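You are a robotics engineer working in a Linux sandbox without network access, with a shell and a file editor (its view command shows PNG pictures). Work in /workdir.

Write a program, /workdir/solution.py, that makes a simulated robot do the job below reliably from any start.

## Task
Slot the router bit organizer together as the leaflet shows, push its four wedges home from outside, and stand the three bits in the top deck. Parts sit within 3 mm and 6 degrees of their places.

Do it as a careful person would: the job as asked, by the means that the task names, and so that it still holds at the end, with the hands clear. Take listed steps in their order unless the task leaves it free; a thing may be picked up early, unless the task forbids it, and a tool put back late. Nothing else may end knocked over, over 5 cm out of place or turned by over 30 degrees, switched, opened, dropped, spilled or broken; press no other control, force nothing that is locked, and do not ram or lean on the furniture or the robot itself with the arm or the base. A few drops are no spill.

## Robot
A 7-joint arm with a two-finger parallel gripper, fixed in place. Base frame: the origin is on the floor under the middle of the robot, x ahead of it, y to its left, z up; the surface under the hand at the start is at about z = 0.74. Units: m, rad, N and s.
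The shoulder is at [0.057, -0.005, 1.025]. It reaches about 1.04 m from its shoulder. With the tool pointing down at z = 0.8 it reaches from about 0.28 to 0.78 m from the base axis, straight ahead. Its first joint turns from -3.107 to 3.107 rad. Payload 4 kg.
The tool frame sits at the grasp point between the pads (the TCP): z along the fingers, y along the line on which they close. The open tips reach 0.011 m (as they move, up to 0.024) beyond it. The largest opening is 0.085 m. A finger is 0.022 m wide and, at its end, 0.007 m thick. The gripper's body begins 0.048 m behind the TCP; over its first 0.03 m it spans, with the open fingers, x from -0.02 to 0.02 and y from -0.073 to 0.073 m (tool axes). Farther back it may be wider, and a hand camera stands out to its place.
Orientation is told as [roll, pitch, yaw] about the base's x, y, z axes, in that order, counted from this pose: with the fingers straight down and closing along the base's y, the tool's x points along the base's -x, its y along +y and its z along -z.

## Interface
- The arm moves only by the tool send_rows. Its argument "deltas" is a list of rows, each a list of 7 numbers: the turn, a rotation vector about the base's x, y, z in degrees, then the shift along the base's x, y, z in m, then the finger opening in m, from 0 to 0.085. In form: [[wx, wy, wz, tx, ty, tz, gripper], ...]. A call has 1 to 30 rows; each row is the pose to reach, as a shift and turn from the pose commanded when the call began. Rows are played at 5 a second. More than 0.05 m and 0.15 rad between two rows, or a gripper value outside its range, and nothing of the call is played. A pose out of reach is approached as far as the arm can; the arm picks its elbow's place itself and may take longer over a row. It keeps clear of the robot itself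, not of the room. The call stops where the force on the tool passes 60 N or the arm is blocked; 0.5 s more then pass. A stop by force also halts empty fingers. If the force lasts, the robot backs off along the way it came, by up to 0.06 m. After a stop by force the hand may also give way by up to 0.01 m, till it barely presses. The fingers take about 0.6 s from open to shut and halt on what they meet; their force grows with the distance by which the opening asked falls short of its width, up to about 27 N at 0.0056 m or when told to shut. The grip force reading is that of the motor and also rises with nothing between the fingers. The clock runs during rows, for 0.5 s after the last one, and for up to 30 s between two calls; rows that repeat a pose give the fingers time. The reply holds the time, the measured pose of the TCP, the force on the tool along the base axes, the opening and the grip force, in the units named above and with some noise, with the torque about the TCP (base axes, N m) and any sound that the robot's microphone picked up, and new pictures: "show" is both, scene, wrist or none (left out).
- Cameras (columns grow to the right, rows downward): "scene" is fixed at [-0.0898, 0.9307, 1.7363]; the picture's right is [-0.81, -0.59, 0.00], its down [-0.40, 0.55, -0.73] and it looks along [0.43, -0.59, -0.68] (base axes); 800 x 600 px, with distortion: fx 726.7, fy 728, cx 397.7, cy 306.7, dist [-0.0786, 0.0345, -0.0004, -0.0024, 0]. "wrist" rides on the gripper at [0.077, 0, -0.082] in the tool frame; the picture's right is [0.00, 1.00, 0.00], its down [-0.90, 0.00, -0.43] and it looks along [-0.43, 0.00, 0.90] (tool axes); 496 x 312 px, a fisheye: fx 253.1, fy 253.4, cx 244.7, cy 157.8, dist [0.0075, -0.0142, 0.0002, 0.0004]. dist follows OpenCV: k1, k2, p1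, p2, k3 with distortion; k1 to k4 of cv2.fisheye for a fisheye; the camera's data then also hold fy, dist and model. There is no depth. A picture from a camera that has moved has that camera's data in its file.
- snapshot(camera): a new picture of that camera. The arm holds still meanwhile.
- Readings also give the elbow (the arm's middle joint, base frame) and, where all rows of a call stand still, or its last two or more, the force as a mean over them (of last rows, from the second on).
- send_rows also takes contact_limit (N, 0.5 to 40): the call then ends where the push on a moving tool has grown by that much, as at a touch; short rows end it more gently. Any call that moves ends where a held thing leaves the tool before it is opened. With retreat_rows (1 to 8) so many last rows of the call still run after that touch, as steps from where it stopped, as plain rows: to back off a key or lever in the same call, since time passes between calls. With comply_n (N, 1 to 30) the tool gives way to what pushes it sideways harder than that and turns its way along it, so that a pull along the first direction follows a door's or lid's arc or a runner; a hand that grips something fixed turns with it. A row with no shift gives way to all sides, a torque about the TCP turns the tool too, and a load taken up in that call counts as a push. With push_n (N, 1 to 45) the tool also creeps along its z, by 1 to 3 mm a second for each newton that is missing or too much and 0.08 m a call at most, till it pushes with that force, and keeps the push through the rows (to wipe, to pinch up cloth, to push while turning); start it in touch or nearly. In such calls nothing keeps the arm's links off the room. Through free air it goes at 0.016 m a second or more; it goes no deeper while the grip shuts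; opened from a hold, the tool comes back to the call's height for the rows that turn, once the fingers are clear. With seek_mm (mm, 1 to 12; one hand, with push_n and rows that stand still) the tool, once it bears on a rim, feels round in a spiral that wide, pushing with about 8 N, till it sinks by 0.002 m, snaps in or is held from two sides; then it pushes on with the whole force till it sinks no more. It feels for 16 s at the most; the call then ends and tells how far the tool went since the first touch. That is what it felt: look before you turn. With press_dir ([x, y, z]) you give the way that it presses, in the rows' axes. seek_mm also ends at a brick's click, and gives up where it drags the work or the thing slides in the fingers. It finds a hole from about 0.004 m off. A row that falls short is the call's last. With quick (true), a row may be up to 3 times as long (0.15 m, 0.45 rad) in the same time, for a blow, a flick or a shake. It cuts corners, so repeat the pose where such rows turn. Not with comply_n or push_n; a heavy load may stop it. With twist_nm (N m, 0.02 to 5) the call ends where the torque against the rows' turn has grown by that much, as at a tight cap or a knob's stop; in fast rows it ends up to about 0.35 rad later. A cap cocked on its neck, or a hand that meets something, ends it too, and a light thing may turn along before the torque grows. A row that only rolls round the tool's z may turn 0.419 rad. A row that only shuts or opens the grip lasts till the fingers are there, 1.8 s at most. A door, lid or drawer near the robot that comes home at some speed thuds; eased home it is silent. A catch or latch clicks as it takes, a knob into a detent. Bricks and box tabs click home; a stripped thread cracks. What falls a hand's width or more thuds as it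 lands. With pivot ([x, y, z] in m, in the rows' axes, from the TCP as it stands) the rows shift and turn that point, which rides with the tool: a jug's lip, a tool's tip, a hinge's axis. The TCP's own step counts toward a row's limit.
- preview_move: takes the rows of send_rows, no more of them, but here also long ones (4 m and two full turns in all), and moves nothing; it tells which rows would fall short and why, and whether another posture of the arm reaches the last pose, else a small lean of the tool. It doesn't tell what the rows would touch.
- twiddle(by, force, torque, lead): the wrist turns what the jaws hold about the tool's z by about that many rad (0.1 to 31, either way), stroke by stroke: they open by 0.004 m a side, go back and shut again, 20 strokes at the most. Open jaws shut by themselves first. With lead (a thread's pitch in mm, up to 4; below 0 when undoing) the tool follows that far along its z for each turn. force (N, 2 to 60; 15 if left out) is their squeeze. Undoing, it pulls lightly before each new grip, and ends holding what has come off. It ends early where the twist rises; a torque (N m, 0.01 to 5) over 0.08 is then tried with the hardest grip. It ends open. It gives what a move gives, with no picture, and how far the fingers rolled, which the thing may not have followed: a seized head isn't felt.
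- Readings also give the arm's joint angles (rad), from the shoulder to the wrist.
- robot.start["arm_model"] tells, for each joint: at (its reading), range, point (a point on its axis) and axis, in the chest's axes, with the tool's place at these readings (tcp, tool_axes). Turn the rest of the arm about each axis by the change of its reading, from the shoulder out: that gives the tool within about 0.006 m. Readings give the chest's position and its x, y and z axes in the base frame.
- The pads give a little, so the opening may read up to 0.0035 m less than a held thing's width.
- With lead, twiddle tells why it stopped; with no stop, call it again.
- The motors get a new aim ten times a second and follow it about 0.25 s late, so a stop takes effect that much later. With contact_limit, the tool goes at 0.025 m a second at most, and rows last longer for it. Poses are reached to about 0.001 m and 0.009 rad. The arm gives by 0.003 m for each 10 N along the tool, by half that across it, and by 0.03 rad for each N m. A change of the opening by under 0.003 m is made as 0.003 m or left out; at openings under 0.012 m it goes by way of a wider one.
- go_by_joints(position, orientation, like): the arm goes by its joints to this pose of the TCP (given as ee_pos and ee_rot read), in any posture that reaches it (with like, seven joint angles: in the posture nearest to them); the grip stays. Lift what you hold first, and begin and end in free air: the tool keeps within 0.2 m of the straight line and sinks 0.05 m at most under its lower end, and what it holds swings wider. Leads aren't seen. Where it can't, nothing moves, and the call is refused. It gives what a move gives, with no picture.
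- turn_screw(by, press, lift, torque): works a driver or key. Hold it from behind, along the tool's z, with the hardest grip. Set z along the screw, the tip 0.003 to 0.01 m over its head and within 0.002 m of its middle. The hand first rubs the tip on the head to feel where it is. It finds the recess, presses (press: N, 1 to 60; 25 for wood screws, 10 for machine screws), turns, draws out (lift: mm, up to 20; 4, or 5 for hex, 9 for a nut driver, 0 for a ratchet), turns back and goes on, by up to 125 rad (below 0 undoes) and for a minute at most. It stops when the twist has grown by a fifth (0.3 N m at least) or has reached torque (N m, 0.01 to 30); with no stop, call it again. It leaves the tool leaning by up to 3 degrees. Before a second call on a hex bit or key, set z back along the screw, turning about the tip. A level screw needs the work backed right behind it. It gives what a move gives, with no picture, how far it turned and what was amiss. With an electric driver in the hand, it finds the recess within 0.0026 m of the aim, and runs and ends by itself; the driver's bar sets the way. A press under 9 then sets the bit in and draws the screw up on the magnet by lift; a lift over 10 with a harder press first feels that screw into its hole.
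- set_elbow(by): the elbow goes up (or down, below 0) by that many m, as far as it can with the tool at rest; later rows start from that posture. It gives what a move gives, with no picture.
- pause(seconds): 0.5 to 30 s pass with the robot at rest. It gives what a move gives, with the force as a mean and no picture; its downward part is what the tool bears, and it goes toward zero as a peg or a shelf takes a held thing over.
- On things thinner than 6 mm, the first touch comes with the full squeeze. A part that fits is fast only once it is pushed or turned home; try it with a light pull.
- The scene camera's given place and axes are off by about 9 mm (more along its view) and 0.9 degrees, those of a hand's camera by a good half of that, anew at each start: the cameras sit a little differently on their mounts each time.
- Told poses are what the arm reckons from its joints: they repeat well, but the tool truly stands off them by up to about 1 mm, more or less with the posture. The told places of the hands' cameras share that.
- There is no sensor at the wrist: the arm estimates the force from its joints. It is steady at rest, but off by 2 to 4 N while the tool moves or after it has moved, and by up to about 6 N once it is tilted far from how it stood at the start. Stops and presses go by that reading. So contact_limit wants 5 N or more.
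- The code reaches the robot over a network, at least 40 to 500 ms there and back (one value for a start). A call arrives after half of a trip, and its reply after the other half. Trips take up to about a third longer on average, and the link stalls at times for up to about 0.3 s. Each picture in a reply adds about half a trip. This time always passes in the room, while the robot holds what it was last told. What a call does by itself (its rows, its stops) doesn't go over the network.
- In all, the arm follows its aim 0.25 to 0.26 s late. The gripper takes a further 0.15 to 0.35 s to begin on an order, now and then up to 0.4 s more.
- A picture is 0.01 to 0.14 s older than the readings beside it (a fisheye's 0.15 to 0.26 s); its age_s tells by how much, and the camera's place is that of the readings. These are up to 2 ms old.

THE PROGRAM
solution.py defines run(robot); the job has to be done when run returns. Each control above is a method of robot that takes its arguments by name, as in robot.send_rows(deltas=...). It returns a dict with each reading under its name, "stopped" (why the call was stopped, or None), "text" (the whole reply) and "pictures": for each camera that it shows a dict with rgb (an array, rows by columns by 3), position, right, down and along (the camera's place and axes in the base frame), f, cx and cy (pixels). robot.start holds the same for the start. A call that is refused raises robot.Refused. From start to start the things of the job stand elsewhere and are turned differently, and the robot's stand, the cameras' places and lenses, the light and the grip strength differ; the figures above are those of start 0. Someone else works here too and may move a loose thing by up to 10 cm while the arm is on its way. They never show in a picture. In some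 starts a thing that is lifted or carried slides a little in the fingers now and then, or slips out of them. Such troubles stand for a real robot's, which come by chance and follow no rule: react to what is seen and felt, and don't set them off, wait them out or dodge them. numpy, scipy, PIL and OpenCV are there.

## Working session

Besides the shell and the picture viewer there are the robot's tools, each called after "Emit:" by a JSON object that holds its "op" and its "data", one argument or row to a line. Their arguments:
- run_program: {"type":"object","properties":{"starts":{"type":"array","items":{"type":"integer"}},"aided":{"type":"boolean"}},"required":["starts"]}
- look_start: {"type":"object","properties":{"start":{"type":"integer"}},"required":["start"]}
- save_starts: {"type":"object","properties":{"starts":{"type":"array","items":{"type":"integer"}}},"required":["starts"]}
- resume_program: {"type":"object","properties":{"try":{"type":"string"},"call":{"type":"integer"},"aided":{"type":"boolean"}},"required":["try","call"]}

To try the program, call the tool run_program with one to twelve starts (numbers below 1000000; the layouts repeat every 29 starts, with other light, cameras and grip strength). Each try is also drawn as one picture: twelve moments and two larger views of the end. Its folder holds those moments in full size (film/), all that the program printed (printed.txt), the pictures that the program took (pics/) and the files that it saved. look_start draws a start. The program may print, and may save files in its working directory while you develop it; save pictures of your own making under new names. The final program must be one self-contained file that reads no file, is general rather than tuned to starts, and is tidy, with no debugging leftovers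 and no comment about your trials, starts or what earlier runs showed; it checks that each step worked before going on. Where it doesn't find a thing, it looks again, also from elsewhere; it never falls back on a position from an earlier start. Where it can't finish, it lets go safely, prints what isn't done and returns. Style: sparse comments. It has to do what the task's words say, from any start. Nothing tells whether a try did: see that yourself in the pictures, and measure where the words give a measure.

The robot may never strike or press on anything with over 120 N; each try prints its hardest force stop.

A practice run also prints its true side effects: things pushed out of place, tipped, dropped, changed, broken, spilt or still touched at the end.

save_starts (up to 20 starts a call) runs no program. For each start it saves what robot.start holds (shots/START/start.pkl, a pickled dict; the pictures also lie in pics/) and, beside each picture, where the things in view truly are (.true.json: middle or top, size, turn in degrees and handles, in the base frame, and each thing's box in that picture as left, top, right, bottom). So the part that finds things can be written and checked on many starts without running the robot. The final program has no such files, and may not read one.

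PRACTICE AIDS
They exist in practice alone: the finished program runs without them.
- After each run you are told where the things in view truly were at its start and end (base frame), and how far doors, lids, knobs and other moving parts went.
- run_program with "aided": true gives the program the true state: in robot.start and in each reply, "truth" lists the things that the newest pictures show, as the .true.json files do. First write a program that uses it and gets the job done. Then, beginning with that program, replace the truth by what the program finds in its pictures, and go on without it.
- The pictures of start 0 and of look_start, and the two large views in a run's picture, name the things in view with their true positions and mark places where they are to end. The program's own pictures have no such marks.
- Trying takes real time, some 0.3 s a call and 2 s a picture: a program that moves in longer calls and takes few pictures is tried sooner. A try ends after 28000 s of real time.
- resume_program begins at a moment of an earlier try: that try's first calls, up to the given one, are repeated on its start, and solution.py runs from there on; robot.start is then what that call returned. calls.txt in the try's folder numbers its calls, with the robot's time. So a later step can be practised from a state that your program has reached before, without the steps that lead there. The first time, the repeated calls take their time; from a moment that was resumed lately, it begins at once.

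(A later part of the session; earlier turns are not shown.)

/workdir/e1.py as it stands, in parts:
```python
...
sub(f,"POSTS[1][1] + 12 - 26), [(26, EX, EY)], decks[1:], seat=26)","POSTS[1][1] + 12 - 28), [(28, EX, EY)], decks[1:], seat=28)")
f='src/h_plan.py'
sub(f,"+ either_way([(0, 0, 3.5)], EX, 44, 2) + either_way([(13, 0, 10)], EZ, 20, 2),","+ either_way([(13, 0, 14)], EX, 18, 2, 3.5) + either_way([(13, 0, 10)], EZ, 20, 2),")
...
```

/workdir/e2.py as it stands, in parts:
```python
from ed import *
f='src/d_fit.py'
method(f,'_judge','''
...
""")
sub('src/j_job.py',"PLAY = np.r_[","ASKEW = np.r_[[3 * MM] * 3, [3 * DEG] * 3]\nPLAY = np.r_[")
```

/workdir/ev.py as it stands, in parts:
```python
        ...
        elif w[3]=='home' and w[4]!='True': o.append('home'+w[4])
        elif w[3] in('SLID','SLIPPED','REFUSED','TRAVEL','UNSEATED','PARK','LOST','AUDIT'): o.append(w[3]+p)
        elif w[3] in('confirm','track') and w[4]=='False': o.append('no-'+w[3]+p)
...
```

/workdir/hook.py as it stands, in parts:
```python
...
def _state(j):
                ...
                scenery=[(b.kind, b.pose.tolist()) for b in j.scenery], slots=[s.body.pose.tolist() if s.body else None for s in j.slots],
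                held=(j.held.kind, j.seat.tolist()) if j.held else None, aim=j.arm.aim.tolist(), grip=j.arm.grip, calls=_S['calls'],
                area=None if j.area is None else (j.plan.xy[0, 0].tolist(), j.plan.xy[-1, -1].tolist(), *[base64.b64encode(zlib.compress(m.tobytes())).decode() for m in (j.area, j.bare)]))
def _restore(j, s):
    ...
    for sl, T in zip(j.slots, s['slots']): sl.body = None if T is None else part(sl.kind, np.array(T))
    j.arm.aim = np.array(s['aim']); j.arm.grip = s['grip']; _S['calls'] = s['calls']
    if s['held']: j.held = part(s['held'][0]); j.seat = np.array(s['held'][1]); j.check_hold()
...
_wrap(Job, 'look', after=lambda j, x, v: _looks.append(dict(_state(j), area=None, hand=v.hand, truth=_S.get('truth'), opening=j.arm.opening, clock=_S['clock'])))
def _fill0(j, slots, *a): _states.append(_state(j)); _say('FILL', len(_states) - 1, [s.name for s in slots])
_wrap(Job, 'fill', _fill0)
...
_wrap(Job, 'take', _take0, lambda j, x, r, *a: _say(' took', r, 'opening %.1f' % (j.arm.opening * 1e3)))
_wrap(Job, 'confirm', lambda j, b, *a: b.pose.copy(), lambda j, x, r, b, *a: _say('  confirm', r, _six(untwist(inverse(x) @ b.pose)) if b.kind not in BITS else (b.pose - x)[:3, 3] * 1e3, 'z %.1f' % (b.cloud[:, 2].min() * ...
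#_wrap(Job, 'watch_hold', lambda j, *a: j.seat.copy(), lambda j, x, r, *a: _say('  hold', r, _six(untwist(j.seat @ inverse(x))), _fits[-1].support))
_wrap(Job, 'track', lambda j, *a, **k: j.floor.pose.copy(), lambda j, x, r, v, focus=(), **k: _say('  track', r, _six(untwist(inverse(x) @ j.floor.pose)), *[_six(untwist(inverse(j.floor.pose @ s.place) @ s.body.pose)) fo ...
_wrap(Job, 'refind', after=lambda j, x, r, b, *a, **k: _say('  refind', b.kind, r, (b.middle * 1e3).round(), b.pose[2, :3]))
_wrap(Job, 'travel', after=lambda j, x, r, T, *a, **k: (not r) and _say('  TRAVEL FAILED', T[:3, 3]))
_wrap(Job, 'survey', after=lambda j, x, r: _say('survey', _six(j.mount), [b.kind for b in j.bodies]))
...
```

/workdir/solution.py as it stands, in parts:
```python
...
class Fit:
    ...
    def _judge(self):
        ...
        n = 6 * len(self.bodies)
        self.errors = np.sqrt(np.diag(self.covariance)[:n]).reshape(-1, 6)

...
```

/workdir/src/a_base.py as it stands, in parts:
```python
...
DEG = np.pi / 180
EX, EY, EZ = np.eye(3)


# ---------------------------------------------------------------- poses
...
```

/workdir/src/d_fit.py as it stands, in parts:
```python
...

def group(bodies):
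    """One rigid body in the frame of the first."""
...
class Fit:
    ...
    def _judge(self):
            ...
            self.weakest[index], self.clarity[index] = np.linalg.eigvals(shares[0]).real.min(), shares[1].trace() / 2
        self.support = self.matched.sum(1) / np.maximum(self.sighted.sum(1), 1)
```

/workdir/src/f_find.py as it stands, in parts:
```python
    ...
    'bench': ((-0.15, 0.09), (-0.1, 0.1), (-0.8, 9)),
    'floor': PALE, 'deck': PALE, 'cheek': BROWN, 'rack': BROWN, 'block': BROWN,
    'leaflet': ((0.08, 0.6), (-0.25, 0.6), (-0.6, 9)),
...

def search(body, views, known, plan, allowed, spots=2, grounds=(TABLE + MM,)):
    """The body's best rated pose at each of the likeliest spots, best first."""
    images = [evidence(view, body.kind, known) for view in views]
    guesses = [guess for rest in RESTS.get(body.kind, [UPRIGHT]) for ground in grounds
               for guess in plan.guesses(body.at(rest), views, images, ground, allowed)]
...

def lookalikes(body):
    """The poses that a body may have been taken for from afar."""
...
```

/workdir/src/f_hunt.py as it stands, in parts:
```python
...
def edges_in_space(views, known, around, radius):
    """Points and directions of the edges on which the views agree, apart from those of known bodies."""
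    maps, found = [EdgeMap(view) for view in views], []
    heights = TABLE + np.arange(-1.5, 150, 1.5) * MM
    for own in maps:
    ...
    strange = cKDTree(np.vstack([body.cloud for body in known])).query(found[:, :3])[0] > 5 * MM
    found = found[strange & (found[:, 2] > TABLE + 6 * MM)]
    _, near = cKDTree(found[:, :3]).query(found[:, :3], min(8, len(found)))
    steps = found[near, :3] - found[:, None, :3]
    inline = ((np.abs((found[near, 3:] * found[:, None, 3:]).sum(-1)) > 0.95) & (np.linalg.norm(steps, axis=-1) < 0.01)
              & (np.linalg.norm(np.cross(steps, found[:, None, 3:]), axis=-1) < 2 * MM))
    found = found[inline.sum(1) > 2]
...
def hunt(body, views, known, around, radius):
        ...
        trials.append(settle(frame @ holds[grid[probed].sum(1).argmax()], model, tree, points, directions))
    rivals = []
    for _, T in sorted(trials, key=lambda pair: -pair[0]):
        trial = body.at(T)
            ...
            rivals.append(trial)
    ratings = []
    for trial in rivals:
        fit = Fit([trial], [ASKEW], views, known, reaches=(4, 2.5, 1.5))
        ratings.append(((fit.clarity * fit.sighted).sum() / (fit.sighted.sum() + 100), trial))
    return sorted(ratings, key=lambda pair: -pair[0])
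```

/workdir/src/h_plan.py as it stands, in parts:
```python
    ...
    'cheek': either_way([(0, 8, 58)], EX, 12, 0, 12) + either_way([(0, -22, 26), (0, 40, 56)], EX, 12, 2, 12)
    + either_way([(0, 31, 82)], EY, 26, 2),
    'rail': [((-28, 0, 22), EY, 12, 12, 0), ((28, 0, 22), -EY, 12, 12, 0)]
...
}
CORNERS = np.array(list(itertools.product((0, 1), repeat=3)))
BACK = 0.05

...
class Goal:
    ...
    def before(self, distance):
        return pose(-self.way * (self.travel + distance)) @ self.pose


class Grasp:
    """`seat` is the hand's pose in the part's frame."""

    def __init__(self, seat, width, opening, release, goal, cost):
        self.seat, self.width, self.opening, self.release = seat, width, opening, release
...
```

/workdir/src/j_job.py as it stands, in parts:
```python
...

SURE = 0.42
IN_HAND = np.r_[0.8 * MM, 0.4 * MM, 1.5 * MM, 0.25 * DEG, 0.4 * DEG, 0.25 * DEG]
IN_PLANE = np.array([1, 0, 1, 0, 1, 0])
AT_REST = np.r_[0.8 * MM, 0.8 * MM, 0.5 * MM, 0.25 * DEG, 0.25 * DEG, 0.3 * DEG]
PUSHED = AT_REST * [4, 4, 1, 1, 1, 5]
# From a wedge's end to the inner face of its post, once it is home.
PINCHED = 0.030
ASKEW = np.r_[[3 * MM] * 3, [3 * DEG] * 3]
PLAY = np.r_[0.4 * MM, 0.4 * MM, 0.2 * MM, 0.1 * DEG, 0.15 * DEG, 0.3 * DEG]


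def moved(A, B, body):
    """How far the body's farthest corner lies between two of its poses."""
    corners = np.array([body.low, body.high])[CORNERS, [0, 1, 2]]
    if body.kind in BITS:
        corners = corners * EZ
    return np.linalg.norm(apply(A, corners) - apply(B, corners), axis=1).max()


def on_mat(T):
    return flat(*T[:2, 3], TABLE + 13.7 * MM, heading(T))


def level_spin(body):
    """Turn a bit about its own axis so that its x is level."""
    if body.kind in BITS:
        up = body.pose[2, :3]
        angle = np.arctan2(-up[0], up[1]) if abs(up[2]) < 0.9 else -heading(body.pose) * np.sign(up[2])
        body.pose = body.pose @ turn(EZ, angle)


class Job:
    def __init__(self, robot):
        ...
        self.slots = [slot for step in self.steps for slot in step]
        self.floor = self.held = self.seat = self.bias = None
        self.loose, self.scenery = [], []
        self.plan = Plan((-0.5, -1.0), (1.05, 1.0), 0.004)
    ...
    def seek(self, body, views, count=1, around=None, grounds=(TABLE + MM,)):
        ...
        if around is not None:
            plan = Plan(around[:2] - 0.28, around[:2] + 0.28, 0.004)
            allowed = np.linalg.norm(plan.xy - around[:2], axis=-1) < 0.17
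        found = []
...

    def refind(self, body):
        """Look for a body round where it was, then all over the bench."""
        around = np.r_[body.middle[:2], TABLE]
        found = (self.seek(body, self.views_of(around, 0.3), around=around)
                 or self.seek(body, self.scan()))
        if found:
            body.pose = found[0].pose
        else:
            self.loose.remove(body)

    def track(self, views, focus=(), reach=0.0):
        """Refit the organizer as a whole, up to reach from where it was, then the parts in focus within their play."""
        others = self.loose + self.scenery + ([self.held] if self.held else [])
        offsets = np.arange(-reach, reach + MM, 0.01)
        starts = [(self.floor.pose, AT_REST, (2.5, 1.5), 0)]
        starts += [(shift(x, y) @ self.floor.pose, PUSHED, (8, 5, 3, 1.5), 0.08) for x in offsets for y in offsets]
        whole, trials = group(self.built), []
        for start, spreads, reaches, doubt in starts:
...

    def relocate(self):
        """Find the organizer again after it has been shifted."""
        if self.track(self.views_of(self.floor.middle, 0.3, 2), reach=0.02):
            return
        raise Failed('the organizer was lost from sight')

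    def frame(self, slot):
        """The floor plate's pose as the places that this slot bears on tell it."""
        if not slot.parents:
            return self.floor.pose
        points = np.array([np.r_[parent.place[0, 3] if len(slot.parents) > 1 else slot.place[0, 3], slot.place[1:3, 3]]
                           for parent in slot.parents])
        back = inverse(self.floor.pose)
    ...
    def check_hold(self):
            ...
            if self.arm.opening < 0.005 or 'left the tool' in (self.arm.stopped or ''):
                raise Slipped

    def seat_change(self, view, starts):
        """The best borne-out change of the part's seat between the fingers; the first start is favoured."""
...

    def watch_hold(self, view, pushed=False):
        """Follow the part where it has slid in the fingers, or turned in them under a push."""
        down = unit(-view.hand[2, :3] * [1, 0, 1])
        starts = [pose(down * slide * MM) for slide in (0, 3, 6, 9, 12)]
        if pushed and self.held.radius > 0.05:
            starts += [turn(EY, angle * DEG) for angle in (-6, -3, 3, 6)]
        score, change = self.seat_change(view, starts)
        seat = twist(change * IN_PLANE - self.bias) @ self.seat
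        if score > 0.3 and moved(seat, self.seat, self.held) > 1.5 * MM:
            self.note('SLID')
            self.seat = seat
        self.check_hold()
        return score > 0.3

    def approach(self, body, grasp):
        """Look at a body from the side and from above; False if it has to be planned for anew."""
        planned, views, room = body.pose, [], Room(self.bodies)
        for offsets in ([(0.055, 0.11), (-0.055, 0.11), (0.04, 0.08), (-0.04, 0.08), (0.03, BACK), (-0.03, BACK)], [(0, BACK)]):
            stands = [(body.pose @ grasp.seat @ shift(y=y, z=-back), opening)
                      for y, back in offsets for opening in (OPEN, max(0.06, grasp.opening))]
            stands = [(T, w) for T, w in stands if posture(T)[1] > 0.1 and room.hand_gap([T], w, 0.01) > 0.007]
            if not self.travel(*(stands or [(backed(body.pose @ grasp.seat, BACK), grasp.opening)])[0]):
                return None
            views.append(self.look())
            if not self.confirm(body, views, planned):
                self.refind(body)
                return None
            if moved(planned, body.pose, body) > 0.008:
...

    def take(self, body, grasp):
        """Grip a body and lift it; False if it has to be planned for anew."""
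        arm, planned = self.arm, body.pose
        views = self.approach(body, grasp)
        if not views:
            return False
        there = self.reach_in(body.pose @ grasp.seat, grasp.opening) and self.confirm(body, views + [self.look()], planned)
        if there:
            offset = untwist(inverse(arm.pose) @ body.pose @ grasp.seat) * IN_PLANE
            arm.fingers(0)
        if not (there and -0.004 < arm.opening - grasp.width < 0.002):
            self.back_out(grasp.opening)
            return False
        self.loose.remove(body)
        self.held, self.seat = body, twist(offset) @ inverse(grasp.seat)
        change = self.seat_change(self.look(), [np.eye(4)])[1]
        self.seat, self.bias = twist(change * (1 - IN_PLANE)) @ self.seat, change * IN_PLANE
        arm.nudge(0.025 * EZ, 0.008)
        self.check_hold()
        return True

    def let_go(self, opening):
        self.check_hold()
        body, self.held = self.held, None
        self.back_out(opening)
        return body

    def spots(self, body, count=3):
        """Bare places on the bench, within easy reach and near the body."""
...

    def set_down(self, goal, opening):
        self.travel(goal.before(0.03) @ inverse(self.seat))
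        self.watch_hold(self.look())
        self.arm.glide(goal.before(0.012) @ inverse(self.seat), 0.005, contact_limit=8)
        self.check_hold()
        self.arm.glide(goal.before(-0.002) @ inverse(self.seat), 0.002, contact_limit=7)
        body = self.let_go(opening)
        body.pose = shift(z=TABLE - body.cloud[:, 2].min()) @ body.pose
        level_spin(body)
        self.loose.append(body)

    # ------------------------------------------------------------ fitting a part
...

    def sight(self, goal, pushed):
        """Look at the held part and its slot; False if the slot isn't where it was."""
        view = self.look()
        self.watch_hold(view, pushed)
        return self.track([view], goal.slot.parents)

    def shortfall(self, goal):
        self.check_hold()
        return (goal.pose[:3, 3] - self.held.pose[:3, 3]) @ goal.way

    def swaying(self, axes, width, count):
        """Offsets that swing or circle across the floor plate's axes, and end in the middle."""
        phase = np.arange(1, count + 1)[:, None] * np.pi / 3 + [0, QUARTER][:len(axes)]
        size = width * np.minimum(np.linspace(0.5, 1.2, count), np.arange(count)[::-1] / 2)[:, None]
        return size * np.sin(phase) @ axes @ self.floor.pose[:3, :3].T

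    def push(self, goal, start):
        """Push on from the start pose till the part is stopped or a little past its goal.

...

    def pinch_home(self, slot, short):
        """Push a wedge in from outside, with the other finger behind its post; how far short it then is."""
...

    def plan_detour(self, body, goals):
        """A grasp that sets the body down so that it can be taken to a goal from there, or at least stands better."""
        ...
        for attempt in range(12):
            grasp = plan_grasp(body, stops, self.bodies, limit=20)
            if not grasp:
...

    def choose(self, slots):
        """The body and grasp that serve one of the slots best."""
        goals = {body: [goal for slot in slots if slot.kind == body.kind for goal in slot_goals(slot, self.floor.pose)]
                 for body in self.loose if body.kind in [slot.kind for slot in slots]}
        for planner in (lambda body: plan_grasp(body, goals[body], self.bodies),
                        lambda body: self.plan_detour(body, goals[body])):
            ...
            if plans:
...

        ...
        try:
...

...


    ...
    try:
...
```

```bash
cd /workdir; cp -r src src_v13; cat > e3.py <<'E'
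from ed import *
f='src/d_fit.py'
sub(f,"""        self.support = self.matched.sum(1) / np.maximum(self.sighted.sum(1), 1)
        n = 6 * len(self.bodies)
        self.errors = np.sqrt(np.diag(self.covariance)[:n]).reshape(-1, 6)
""" if 'self.errors' in open(f).read() else "        self.support = self.matched.sum(1) / np.maximum(self.sighted.sum(1), 1)\n",'''
    def mean(self, shares, missing=4, views=slice(None)):
        """The first body's shares over the views, as if some more of its points had matched nothing."""
        return (shares * self.sighted)[0, views].sum() / (self.sighted[0, views].sum() + missing)
''')
sub(f,'''def group(bodies):''','''def moved(A, B, body):
    """How far the body's farthest corner lies between two of its poses."""
    corners = np.array([body.low, body.high])[CORNERS, [0, 1, 2]]
    if body.kind in BITS:
        corners = corners * EZ
    return np.linalg.norm(apply(A, corners) - apply(B, corners), axis=1).max()


def group(bodies):''')
sub('src/h_plan.py',"CORNERS = np.array(list(itertools.product((0, 1), repeat=3)))\n","")
sub('src/a_base.py',"EX, EY, EZ = np.eye(3)\n","EX, EY, EZ = np.eye(3)\nCORNERS = np.array(list(itertools.product((0, 1), repeat=3)))\n")
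f='src/f_hunt.py'
sub(f,"""    rivals = []
    for _, T""","""    rivals = []
    for _, T""")
sub(f,"""    ratings = []
    for trial in rivals:
        fit = Fit([trial], [ASKEW], views, known, reaches=(4, 2.5, 1.5))
        ratings.append(((fit.clarity * fit.sighted).sum() / (fit.sighted.sum() + 100), trial))
    return sorted(ratings, key=lambda pair: -pair[0])
""","""    fits = [Fit([trial], [np.repeat([3 * MM, 3 * DEG], 3)], views, known, reaches=(4, 2.5, 1.5)) for trial in rivals]
    return max([(0, body)] + [(fit.mean(fit.clarity, 100), fit.bodies[0]) for fit in fits], key=lambda pair: pair[0])
""")
sub(f,"""    found = found[strange & (found[:, 2] > TABLE + 6 * MM)]
    _, near = cKDTree(found[:, :3]).query(found[:, :3], min(8, len(found)))
""","""    found = found[strange & (found[:, 2] > TABLE + 6 * MM)]
    if len(found) < 8:
        return np.zeros((2, 0, 3))
    _, near = cKDTree(found[:, :3]).query(found[:, :3], 8)
""")
sub(f,"""    maps, found = [EdgeMap(view) for view in views], []
""","""    maps, found = [EdgeMap(view) for view in views], [np.zeros((0, 6))]
""")
f='src/f_find.py'
sub(f,"'floor': PALE, 'deck': PALE, 'cheek': BROWN, 'rack': BROWN, 'block': BROWN,","'floor': PALE, 'deck': PALE, 'rack': BROWN, 'block': BROWN,")
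sub(f,'''def search(body, views, known, plan, allowed, spots=2, grounds=(TABLE + MM,)):
    """The body's best rated pose at each of the likeliest spots, best first."""
    images = [evidence(view, body.kind, known) for view in views]
''','''def search(body, views, known, plan, allowed, spots, grounds):
    """The body's best rated pose at each of the likeliest spots, best first."""
    masked = [other for other in known if len(grounds) == 1 or other.kind in (body.kind, 'leaflet')]
    images = [evidence(view, body.kind, masked) for view in views]
''')
sub(f,'''def lookalikes(body):''','''def level_spin(body):
    """Turn a bit about its own axis so that its x is level."""
    if body.kind in BITS:
        up = body.pose[2, :3]
        angle = np.arctan2(-up[0], up[1]) if abs(up[2]) < 0.9 else -heading(body.pose) * np.sign(up[2])
        body.pose = body.pose @ turn(EZ, angle)


def lookalikes(body):''')
f='src/h_plan.py'
sub(f,"""    + either_way([(0, 31, 82)], EY, 26, 2),""","""    + either_way([(0, 31.5, 56)], EY, 60, 1) + either_way([(0, 31, 84), (0, -28.4, 52)], EY, 26, 2)
    + either_way([(0, 0, 18)], EZ, 36, 2) * 0 + either_way([(0, y, 35) for y in (9, 55)], EZ, 70, 2)
    + either_way([(0, y, -4) for y in (-32, 32)], EY, 24, 4),""".replace("either_way([(0, 0, 18)], EZ, 36, 2) * 0 + ",""))
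f='src/j_job.py'
s=open(f).read()
a=s.index('SURE = 0.42'); b=s.index('class Job:')
s=s[:a]+'''SURE = 0.42
# From a wedge's end to the inner face of its post, once it is home.
PINCHED = 0.030
# Prior spreads of fits: three shifts, then three turns.
SIZES = np.repeat([MM, DEG], 3)
IN_HAND = SIZES * [0.8, 0.4, 1.5, 0.25, 0.4, 0.25]
GRIPPED = SIZES * [0.4, 0.4, 0.5, 0.25, 0.4, 0.25]
SLIDING = SIZES * [0.4, 0.4, 1.5, 0.25, 0.4, 0.25]
PIVOTING = SIZES * [0.5, 0.4, 0.5, 0.25, 1.0, 0.25]
AT_REST = SIZES * [0.8, 0.8, 0.5, 0.25, 0.25, 0.3]
PUSHED = SIZES * [3.2, 3.2, 0.5, 0.25, 0.25, 1.5]
PLAY = SIZES * [0.4, 0.4, 0.2, 0.1, 0.15, 0.3]
# The moves that flat pads leave to a part between them.
IN_PLANE = np.array([1, 0, 1, 0, 1, 0])


def on_mat(T):
    return flat(*T[:2, 3], TABLE + 13.7 * MM, heading(T))


def downward(hand):
    """The turn about the closing axis from the fingers' direction to straight down."""
    return np.arctan2(-hand[2, 0], -hand[2, 2])


'''+s[b:]
open(f,'w').write(s)
sub(f,"        self.floor = self.held = self.seat = self.bias = None\n","        self.floor = self.fallen = None\n        self.held = self.seat = self.seeming = self.lean = None\n")
method(f,'confirm','''
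    def confirm(self, body, views, others=(), lift=0.7 * MM, recent=1):
        """Refine a loose body in close views, trying other poses too; False if the recent ones don't show it."""
        known, last = self.besides(body), slice(-recent, None)
        fits = [Fit([seen], [resting(seen, lift, DEG * lift / (0.7 * MM))], views, known, reaches=(6, 4, 2.5, 1.5))
                for seen in map(body.at, [body.pose, *others])]
        fit = max(fits, key=lambda each: each.mean(each.clarity) + 0.04 * (each is fits[0]))
        seen, colour = fit.bodies[0], 0.8
        if body.kind in COLOURS and recent == 1:
            colour = overlap(seen, views[last], [evidence(views[-1], body.kind, known)])
        score = fit.mean(fit.clarity, 2, last) * (1 + colour) / 2
        self.note('conf', s=np.r_[score, fit.mean(fit.weakest, 2, last), colour, fits.index(fit)] / 1e3)
        if score < 0.37 or fit.mean(fit.weakest, 2, last) < 0.15:
            return False
        body.pose = seen.pose
        level_spin(body)
        return True

    def locate(self, body, views, around, radius):
        """The body as it lies in the views, on the bench or on other things, or None."""
        if body.radius > 0.05:
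            score, seen = hunt(body, views, self.bodies, around, radius)
            self.note('hunt', s=score / 1e3)
            if score > (0.52 if len(views) < 5 else SURE):
                return seen
        if body.kind in COLOURS:
            levels = [TABLE + MM] + [TABLE + z * MM for z in (13, 62, 96)]
            for grounds in (levels[:1], levels):
                for seen in self.seek(body, views, 1, around if radius < 0.5 else None, grounds):
                    return seen
        return None
''')
method(f,'refind','''
    def refind(self, body):
        """Look for a body round where it was, then all over the bench; it is loose again if it is found."""
        self.loose = [other for other in self.loose if other is not body]
        around = np.r_[body.middle[:2], TABLE]
        views = self.views_of(around, 0.3)
        self.track(views)
        seen = self.locate(body, views, around, 0.3)
        for radius, stand in ((0.4, (0.48, 1.04)), (1.0, (0.6, 1.0))):
            if not seen:
                views = views[:3] + self.scan(*stand)
                seen = self.locate(body, views, around, radius)
        if seen:
            body.pose = seen.pose
            self.loose.append(body)
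        return bool(seen)
''')
sub(f,"""Plan(around[:2] - 0.28, around[:2] + 0.28, 0.004)
            allowed = np.linalg.norm(plan.xy - around[:2], axis=-1) < 0.17""","""Plan(around[:2] - 0.36, around[:2] + 0.36, 0.004)
            allowed = np.linalg.norm(plan.xy - around[:2], axis=-1) < 0.25""")
method(f,'track','''
    def track(self, views, focus=(), shoved=False):
        """Refit the organizer as a whole, then the parts in focus within their play."""
        others = self.loose + self.scenery + ([self.held] if self.held else [])
        whole = group(self.built)

        def attempt(start, spreads, reaches, doubt):
            fit = Fit([whole.at(start)], [spreads], views, others, reaches=reaches, anchors=[on_mat(start)])
            return fit.mean(fit.weakest, 20) - doubt, fit.bodies[0].pose

        if not views:
            return False
        trials = [attempt(whole.pose, AT_REST, (2.5, 1.5), 0), attempt(whole.pose, PUSHED, (8, 5, 3, 1.5), 0.08)]
        if max(score for score, _ in trials) < (0.6 if shoved else 0.4):
            trials += [attempt(shift(x, y) @ whole.pose, PUSHED, (8, 5, 3, 1.5), 0.12)
                       for x, y in itertools.product(np.linspace(-0.018, 0.018, 5), repeat=2)]
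        score, T = max(trials, key=lambda pair: pair[0])
        self.note('trk', s=np.array([trials[0][0], score, len(trials)]) / 1e3)
        if score < 0.38:
            return False
        self.carry_along(T)
        if focus:
            Fit([slot.body for slot in focus], [PLAY] * len(focus), views, others + self.built, reaches=(2.5, 1.5),
                anchors=[self.frame(slot) @ slot.place for slot in focus])
        return True

    def carry_along(self, T):
        """Take the floor plate to be at T, with all that is built on it."""
        change = T @ inverse(self.floor.pose)
        for body in self.built:
            body.pose = change @ body.pose
''')
method(f,'relocate','''
    def relocate(self):
        """Find the organizer again after it has been shifted."""
        views = self.views_of(self.floor.middle, 0.3)
        if not self.track(views):
            views += self.scan()
            score, seen = hunt(self.floor, views, self.loose + self.scenery, self.floor.middle, 0.3)
            T = min((on_mat(seen.pose) @ half for half in HALF_TURNS), key=lambda T: apart(T, self.floor.pose)[1])
            self.carry_along(T if score > 0.3 else self.floor.pose)
            if not self.track(self.views_of(self.floor.middle, 0.3)):
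                raise Failed('the organizer was lost from sight')
''')
method(f,'seat_change','''
    def fit_held(self, view, seat, spreads, frame=np.eye(4)):
        """How clearly the held part shows near a seat, and its change from there (tool frame)."""
        held = Body(self.held.kind, [Placed(solid, inverse(frame) @ seat) for solid in self.held.solids], view.hand @ frame)
        fit = Fit([held], [spreads], [view], reaches=(4, 2.5, 1.5))
        return fit.clarity[0, 0], inverse(view.hand) @ held.pose @ inverse(frame)
''')
method(f,'watch_hold','''
    def watch_hold(self, view, pushed=False):
        """Follow the part where it has slid down the pads, or turned on them under a push; False if it's not made out.

        A wedge shows too little between the fingers; its height is felt instead.
        """
        if self.held.kind == 'wedge':
            return True
        large, now = self.held.radius > 0.05, downward(view.hand)
        pads = shift(z=0.012)
        starts = [(pads, np.eye(4), GRIPPED, 0.02 if pushed else 0.06)]
        starts += [(pads @ turn(EY, lean), shift(z=slide * MM), SLIDING, 0) for slide in range(3, 34 if large else 16, 3)
                   for lean in np.linspace(now, self.lean, 1 + int(abs(now - self.lean) / 0.25))]
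        starts += [(pads, turn(EY, angle * DEG), PIVOTING, 0) for angle in range(-14, 15, 2) if pushed and large]
        trials = []
        for frame, move, spreads, bonus in starts:
            start = frame @ move @ inverse(frame)
            score, change = self.fit_held(view, start @ self.seeming, spreads, frame)
            trials.append((score + bonus, twist(untwist(change @ start) * IN_PLANE)))
        score, change = max(trials, key=lambda pair: pair[0])
        self.note('inhand', d=untwist(change) / SIZES / 1e3, s=np.array([trials[0][0], score]) / 1e3)
        if score > 0.45 and moved(change @ self.seat, self.seat, self.held) > 1.8 * MM:
            self.note('SLID')
            self.seat, self.seeming = change @ self.seat, change @ self.seeming
        self.check_hold()
        return score > 0.45
''')
method(f,'approach','''
    def stand_off(self, T, opening, offsets):
        """Go to the first free one of some places beside and behind a hand pose."""
        room = Room(self.bodies)
        stands = [(T @ shift(y=y, z=-back), width) for y, back in offsets for width in (OPEN, max(0.06, opening))]
        free = (stand for stand in stands if posture(stand[0])[1] > 0.1 and room.hand_gap(stand[:1], stand[1], 0.01) > 0.007)
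        return self.travel(*next(free, (backed(T, BACK), opening)))

    def approach(self, body, grasp):
        """Look at a body from the side and from above; the views, or None if it has to be planned for anew."""
        planned, views = body.pose, []
        for offsets in (ASIDE, [(0, BACK)]):
            if not self.stand_off(body.pose @ grasp.seat, grasp.opening, offsets):
                return None
            views.append(self.look())
            if not self.confirm(body, views, lookalikes(body)):
                self.refind(body)
                return None
            if moved(planned, body.pose, body) > 0.008:
                return None
        return views
''')
sub(f,"# The moves that flat","ASIDE = [(side * y, back) for y, back in ((0.055, 0.11), (0.04, 0.08), (0.03, BACK)) for side in (1, -1)]\n# The moves that flat")
method(f,'take','''
    def take(self, body, grasp):
        """Grip a body and lift it; False if it has to be planned for anew."""
        arm = self.arm
        views = self.approach(body, grasp)
        if not views:
            return False
        if self.reach_in(body.pose @ grasp.seat, grasp.opening) and self.confirm(body, views + [self.look()]):
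            offset = untwist(inverse(arm.pose) @ body.pose @ grasp.seat) * IN_PLANE
            arm.fingers(0)
            if -0.004 < arm.opening - grasp.width < 0.002:
                self.held, self.seat, self.lean = body, twist(offset) @ inverse(grasp.seat), downward(arm.pose)
                score, change = self.fit_held(self.look(), self.seat, IN_HAND)
                self.note('gripped', d=untwist(change) / SIZES / 1e3, s=score / 1e3)
                if score > 0.3:
                    self.seeming, self.seat = change @ self.seat, twist(untwist(change) * (1 - IN_PLANE)) @ self.seat
                    self.loose.remove(body)
                    arm.nudge(0.025 * EZ, 0.008)
                    self.check_hold()
                    return True
                self.held = None
        self.back_out(grasp.opening)
        return False
''')
method(f,'let_go','''
    def let_go(self, opening):
        self.check_hold()
        self.loose.append(self.held)
        self.held = None
        self.back_out(opening)
''')
method(f,'set_down','''
    def set_down(self, goal, opening):
        body = self.held
        self.travel(goal.before(0.035) @ inverse(self.seat))
        self.watch_hold(self.look())
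        if self.arm.glide(goal.before(0.012) @ inverse(self.seat), 0.005, contact_limit=8):
            self.arm.glide(goal.before(-0.002) @ inverse(self.seat), 0.002, contact_limit=7)
        self.let_go(opening)
        body.pose = shift(z=max(0, TABLE - body.cloud[:, 2].min())) @ body.pose
        level_spin(body)
''')
method(f,'sight','''
    def sight(self, goal, pushed):
        """Look at the held part and its slot; the goal as it stands now, or None if the part isn't made out."""
        for attempt in range(3):
            view = self.look()
            if not self.watch_hold(view, pushed or attempt > 0):
                self.arm.nudge(-0.012 * goal.way, 0.005)
            elif self.track([view], goal.slot.parents, pushed):
                return self.goal_now(goal)
            else:
                self.arm.nudge(-goal.way * max(0, goal.travel + 0.012 - self.shortfall(goal)), 0.005)
                self.relocate()
                self.bring(self.goal_now(goal))
        return None

    def bring(self, goal):
        self.travel(shift(z=0.02) @ goal.before(0.012) @ inverse(self.seat))
''')
method(f,'insert','''
    def insert(self, goal):
        """Bring the held part to its slot and push it in; False if it won't go."""
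        arm, left, pushed = self.arm, goal.slot.left, False
        lift = shift(z=0.7 * MM * (self.held.kind == 'wedge'))
        self.bring(goal)
        for attempt in range(12):
            goal = self.sight(goal, pushed)
            if not goal:
                return False
            astray, short = goal.miss(self.held)
            self.note('miss', astray=astray, short=short)
            if pushed and astray < 3 * MM and short < left + min(8 * MM, goal.travel - 6 * MM):
                return True
            hover = lift @ goal.before(0.004) @ inverse(self.seat)
            distance, angle = apart(arm.pose, hover)
            pushed = distance < 3 * MM and angle < DEG
            if pushed:
                short, width = self.push(goal, hover), 1.4 * MM
                while short > left + 3 * MM and width < 3 * MM:
                    self.wiggle(goal, width)
                    before, short = short, self.push(goal, arm.aim)
                    width += 0.7 * MM * (before - short < 4 * MM)
            elif not arm.glide(hover, 0.004, contact_limit=8) and self.held.kind == 'wedge' and short > goal.travel:
                self.check_hold()
                sag = max(0, (self.held.pose - goal.pose)[2, 3])
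                self.note('SAG', sag=sag)
                self.seat = inverse(arm.pose) @ shift(z=-sag) @ self.held.pose
            self.check_hold()
        return False

    def inspect(self, body, goal, opening):
        """Measure a part that has just been let go in its slot."""
        views = [self.look()]
        if self.stand_off(backed(self.arm.aim, -BACK), opening, ASIDE):
            views.append(self.look())
        short = goal.miss(body)[1] if goal.slot.left else 0
        self.track(views, goal.slot.parents)
        body.pose = self.goal_now(goal).before(short - goal.travel)
        if not self.confirm(body, views, lift=2 * MM, recent=len(views)):
            self.refind(body)
''')
method(f,'pinch_home','''
    def pinch_home(self, slot, body, short):
        """Push a wedge in from outside, with the other finger behind its post; how far short it then is."""
        arm, width = self.arm, PINCHED + short
        body.pose = self.frame(slot) @ slot.place @ shift(short)
        grips = either_way([(22 - width / 2 / MM, 0, 15)], EX, width / MM, 0, 4)
        grasp = plan_grasp(body, [Goal(body.pose)], self.bodies, grips, 20)
        if not (grasp and self.travel(backed(body.pose @ grasp.seat, BACK), grasp.opening)):
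            return short
        self.track([self.look()], slot.parents)
        home = self.frame(slot) @ slot.place
        if self.reach_in(home @ shift(short) @ grasp.seat, grasp.opening):
            gaps = np.repeat(np.linspace(short, 0, int(short / 0.004) + 1), 2)
            arm.follow([home @ shift((short + gap) / 2) @ grasp.seat for gap in gaps], gaps + PINCHED + 3 * MM)
            arm.glide(home @ shift(short / 2) @ grasp.seat)
            arm.fingers(0)
            short = arm.opening - PINCHED
        self.note('pinch', opening=arm.opening)
        self.back_out(max(arm.opening, PINCHED) + 0.012)
        body.pose = home @ shift(short)
        return short

    def adopt(self, slots):
        """Count a part that is in one of the slots as built, a wedge once it is home; False if there's none."""
        for slot, body in itertools.product(slots, self.loose):
            if body.kind == slot.kind:
                astray, short = min(goal.miss(body) for goal in slot_goals(slot, self.frame(slot)))
                if slot.left and astray < 7 * MM and -4 * MM < short < slot.travel:
                    short = self.pinch_home(slot, body, short) if short > 1.5 * MM else short
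                    if short < -4 * MM:
                        self.refind(body)
                elif astray > 3 * MM or abs(short) > 2.5 * MM:
                    continue
                self.note('adopt', slot.name, astray=astray, short=short)
                if -4 * MM < short < 2.5 * MM:
                    self.loose.remove(body)
                    body.pose, slot.body = self.frame(slot) @ slot.place, body
                return True
        return False
''')
method(f,'choose','''
    def choose(self, slots):
        """The body and grasp that serve one of the slots best; a fallen part comes first, as it may be in the way."""
        goals = {body: [goal for slot in slots if slot.kind == body.kind for goal in slot_goals(slot, self.frame(slot))]
                 for body in self.loose if body.kind in [slot.kind for slot in slots]}
        for bodies in ([body for body in goals if body is self.fallen], goals):
            for planner in (plan_grasp, self.plan_detour):
                plans = [(body, grasp) for body in bodies for grasp in [planner(body, goals[body], self.bodies)] if grasp]
                if plans:
                    return min(plans, key=lambda plan: plan[1].cost)
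        raise Failed(f'the {slots[0].kind} lies where it cannot be gripped')
''')
sub(f,"def plan_detour(self, body, goals):","def plan_detour(self, body, goals, bodies):")
sub(f,"grasp = plan_grasp(body, stops, self.bodies, limit=20)","grasp = plan_grasp(body, stops, bodies, limit=20)")
method(f,'fill','''
    def fill(self, slots):
        """Work towards filling one of the slots."""
        if self.adopt(slots):
            return
        if not any(body.kind == slot.kind for body in self.loose for slot in slots):
            if not any(self.refind(part(kind, self.floor.pose)) for kind in sorted({slot.kind for slot in slots})):
                raise Failed(f'the {slots[0].kind} was not found')
            return
        body, grasp = self.choose(slots)
        goal, origin = grasp.goal, Goal(body.pose)
        try:
            if not self.take(body, grasp):
                return
            if not goal.slot:
                self.set_down(goal, grasp.release)
            elif self.insert(goal):
                self.let_go(grasp.release)
                self.inspect(body, self.goal_now(goal), grasp.release)
            else:
                self.note('PARK')
                self.arm.nudge(-goal.way * max(0, goal.travel + 0.012 - self.shortfall(goal)), 0.005)
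                self.set_down(origin, grasp.opening)
        except Failed:
            self.set_down(origin, grasp.opening)
            raise
        except Slipped:
            self.note('SLIPPED')
            self.held, self.fallen = None, body
            self.arm.fingers(grasp.release)
            self.arm.glide(backed(self.arm.aim, BACK), 0.012)
            self.refind(body)

    def audit(self):
        """Look the organizer over; wedges and bits count as loose until they are found in their places again."""
        views = self.views_of(self.floor.middle + 0.06 * EZ, 0.24)
        if not self.track(views):
            return self.relocate()
        for slot in self.slots:
            if slot.body.radius < 0.05:
                body, slot.body = slot.body, None
                self.loose.append(body)
                if not self.confirm(body, views, lift=2 * MM, recent=len(views)):
                    self.refind(body)
''')
method(f,'work','''
    def build(self):
        for step in self.steps:
            for attempt in itertools.count():
                slots = [slot for slot in step if not slot.body]
                if not slots:
                    break
                if attempt > 8 + 4 * len(step):
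                    raise Failed(f'the {slots[0].name} would not go in')
                self.fill(slots)

    def withdraw(self):
        here = polar(self.arm.aim, self.arm.joints[6])
        self.travel(unpolar([here[0], 0.48, 1.05, 0, 0, self.side]), OPEN)
''')
method(f,'run','''
def run(robot):
    job = Job(robot)
    try:
        job.survey()
        job.build()
        job.audit()
        job.build()
    except (Failed, Slipped) as reason:
        print(f'Stopped: {reason}.')
    job.held = None
    job.withdraw()
    missing = [slot.name for slot in job.slots if not slot.body]
    print('Not done: ' + ', '.join(missing) if missing else 'The organizer is built and the bits stand in it.')
''')
sub(f,"raise Slipped","raise Slipped(f'the {self.held.kind} slipped')")
sub('src/h_plan.py','''        return pose(-self.way * (self.travel + distance)) @ self.pose
''','''        return pose(-self.way * (self.travel + distance)) @ self.pose

    def miss(self, body):
        """How far a body is off the way to this goal, and how far short of it."""
        short = (apply(self.pose, (body.low + body.high) / 2) - body.middle) @ self.way
        return moved(self.before(short - self.travel), body.pose, body), short
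''')
f='hook.py'
sub(f,", _fits[-1].support))\n_wrap(Job, 'refind'","))\n_wrap(Job, 'refind'")
E
python e3.py && python build.py hook.py && python -c "import solution"; sed -i "s/elif w\[3\]=='home'.*/elif w[3]=='hunt': o.append('hunt'+w[5])/; s/'UNSEATED'/'SAG'/" ev.py; grep -n "support" solution.py | head
```

```text
1982:#_wrap(Job, 'watch_hold', lambda j, *a: j.seat.copy(), lambda j, x, r, *a: _say('  hold', r, _six(untwist(j.seat @ inverse(x))), _fits[-1].support))
```

```bash
cd /workdir; cat > e4.py <<'E'
from ed import *
f='src/j_job.py'
sub(f,"arm, left, pushed = self.arm, goal.slot.left, False\n","arm, left, pushed, tried = self.arm, goal.slot.left, False, False\n")
sub(f,"            goal = self.sight(goal, pushed)\n","            tried = tried or pushed\n            goal = self.sight(goal, tried)\n")
sub(f,"short < left + min(8 * MM, goal.travel - 6 * MM):","short < left + min(8 * MM, 0.4 * (goal.travel - left)):")
f='hook.py'
sub(f,"_wrap(Job, 'confirm', lambda j, b, *a: b.pose.copy(), lambda j, x, r, b, *a: _say(","_wrap(Job, 'confirm', lambda j, b, *a, **k: b.pose.copy(), lambda j, x, r, b, *a, **k: _say(")
sub(f,"lambda j, x, r, v, focus=(), **k: _say(","lambda j, x, r, v, focus=(), *a, **k: _say(")
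sub(f,"    j.arm.aim = np.array(s['aim'])","    j.fallen = j.loose[-1] if s.get('fallen') else None\n    j.arm.aim = np.array(s['aim'])")
sub(f,"calls=_S['calls'],\n","calls=_S['calls'], fallen=bool(j.loose and j.fallen is j.loose[-1]),\n")
sub(f,"def _fill0(","_wrap(Job, 'audit', lambda j: _say('AUDIT'))\ndef _fill0(")
E
python e4.py && python build.py hook.py && python -c "import solution"
```

```text
(no output)
```

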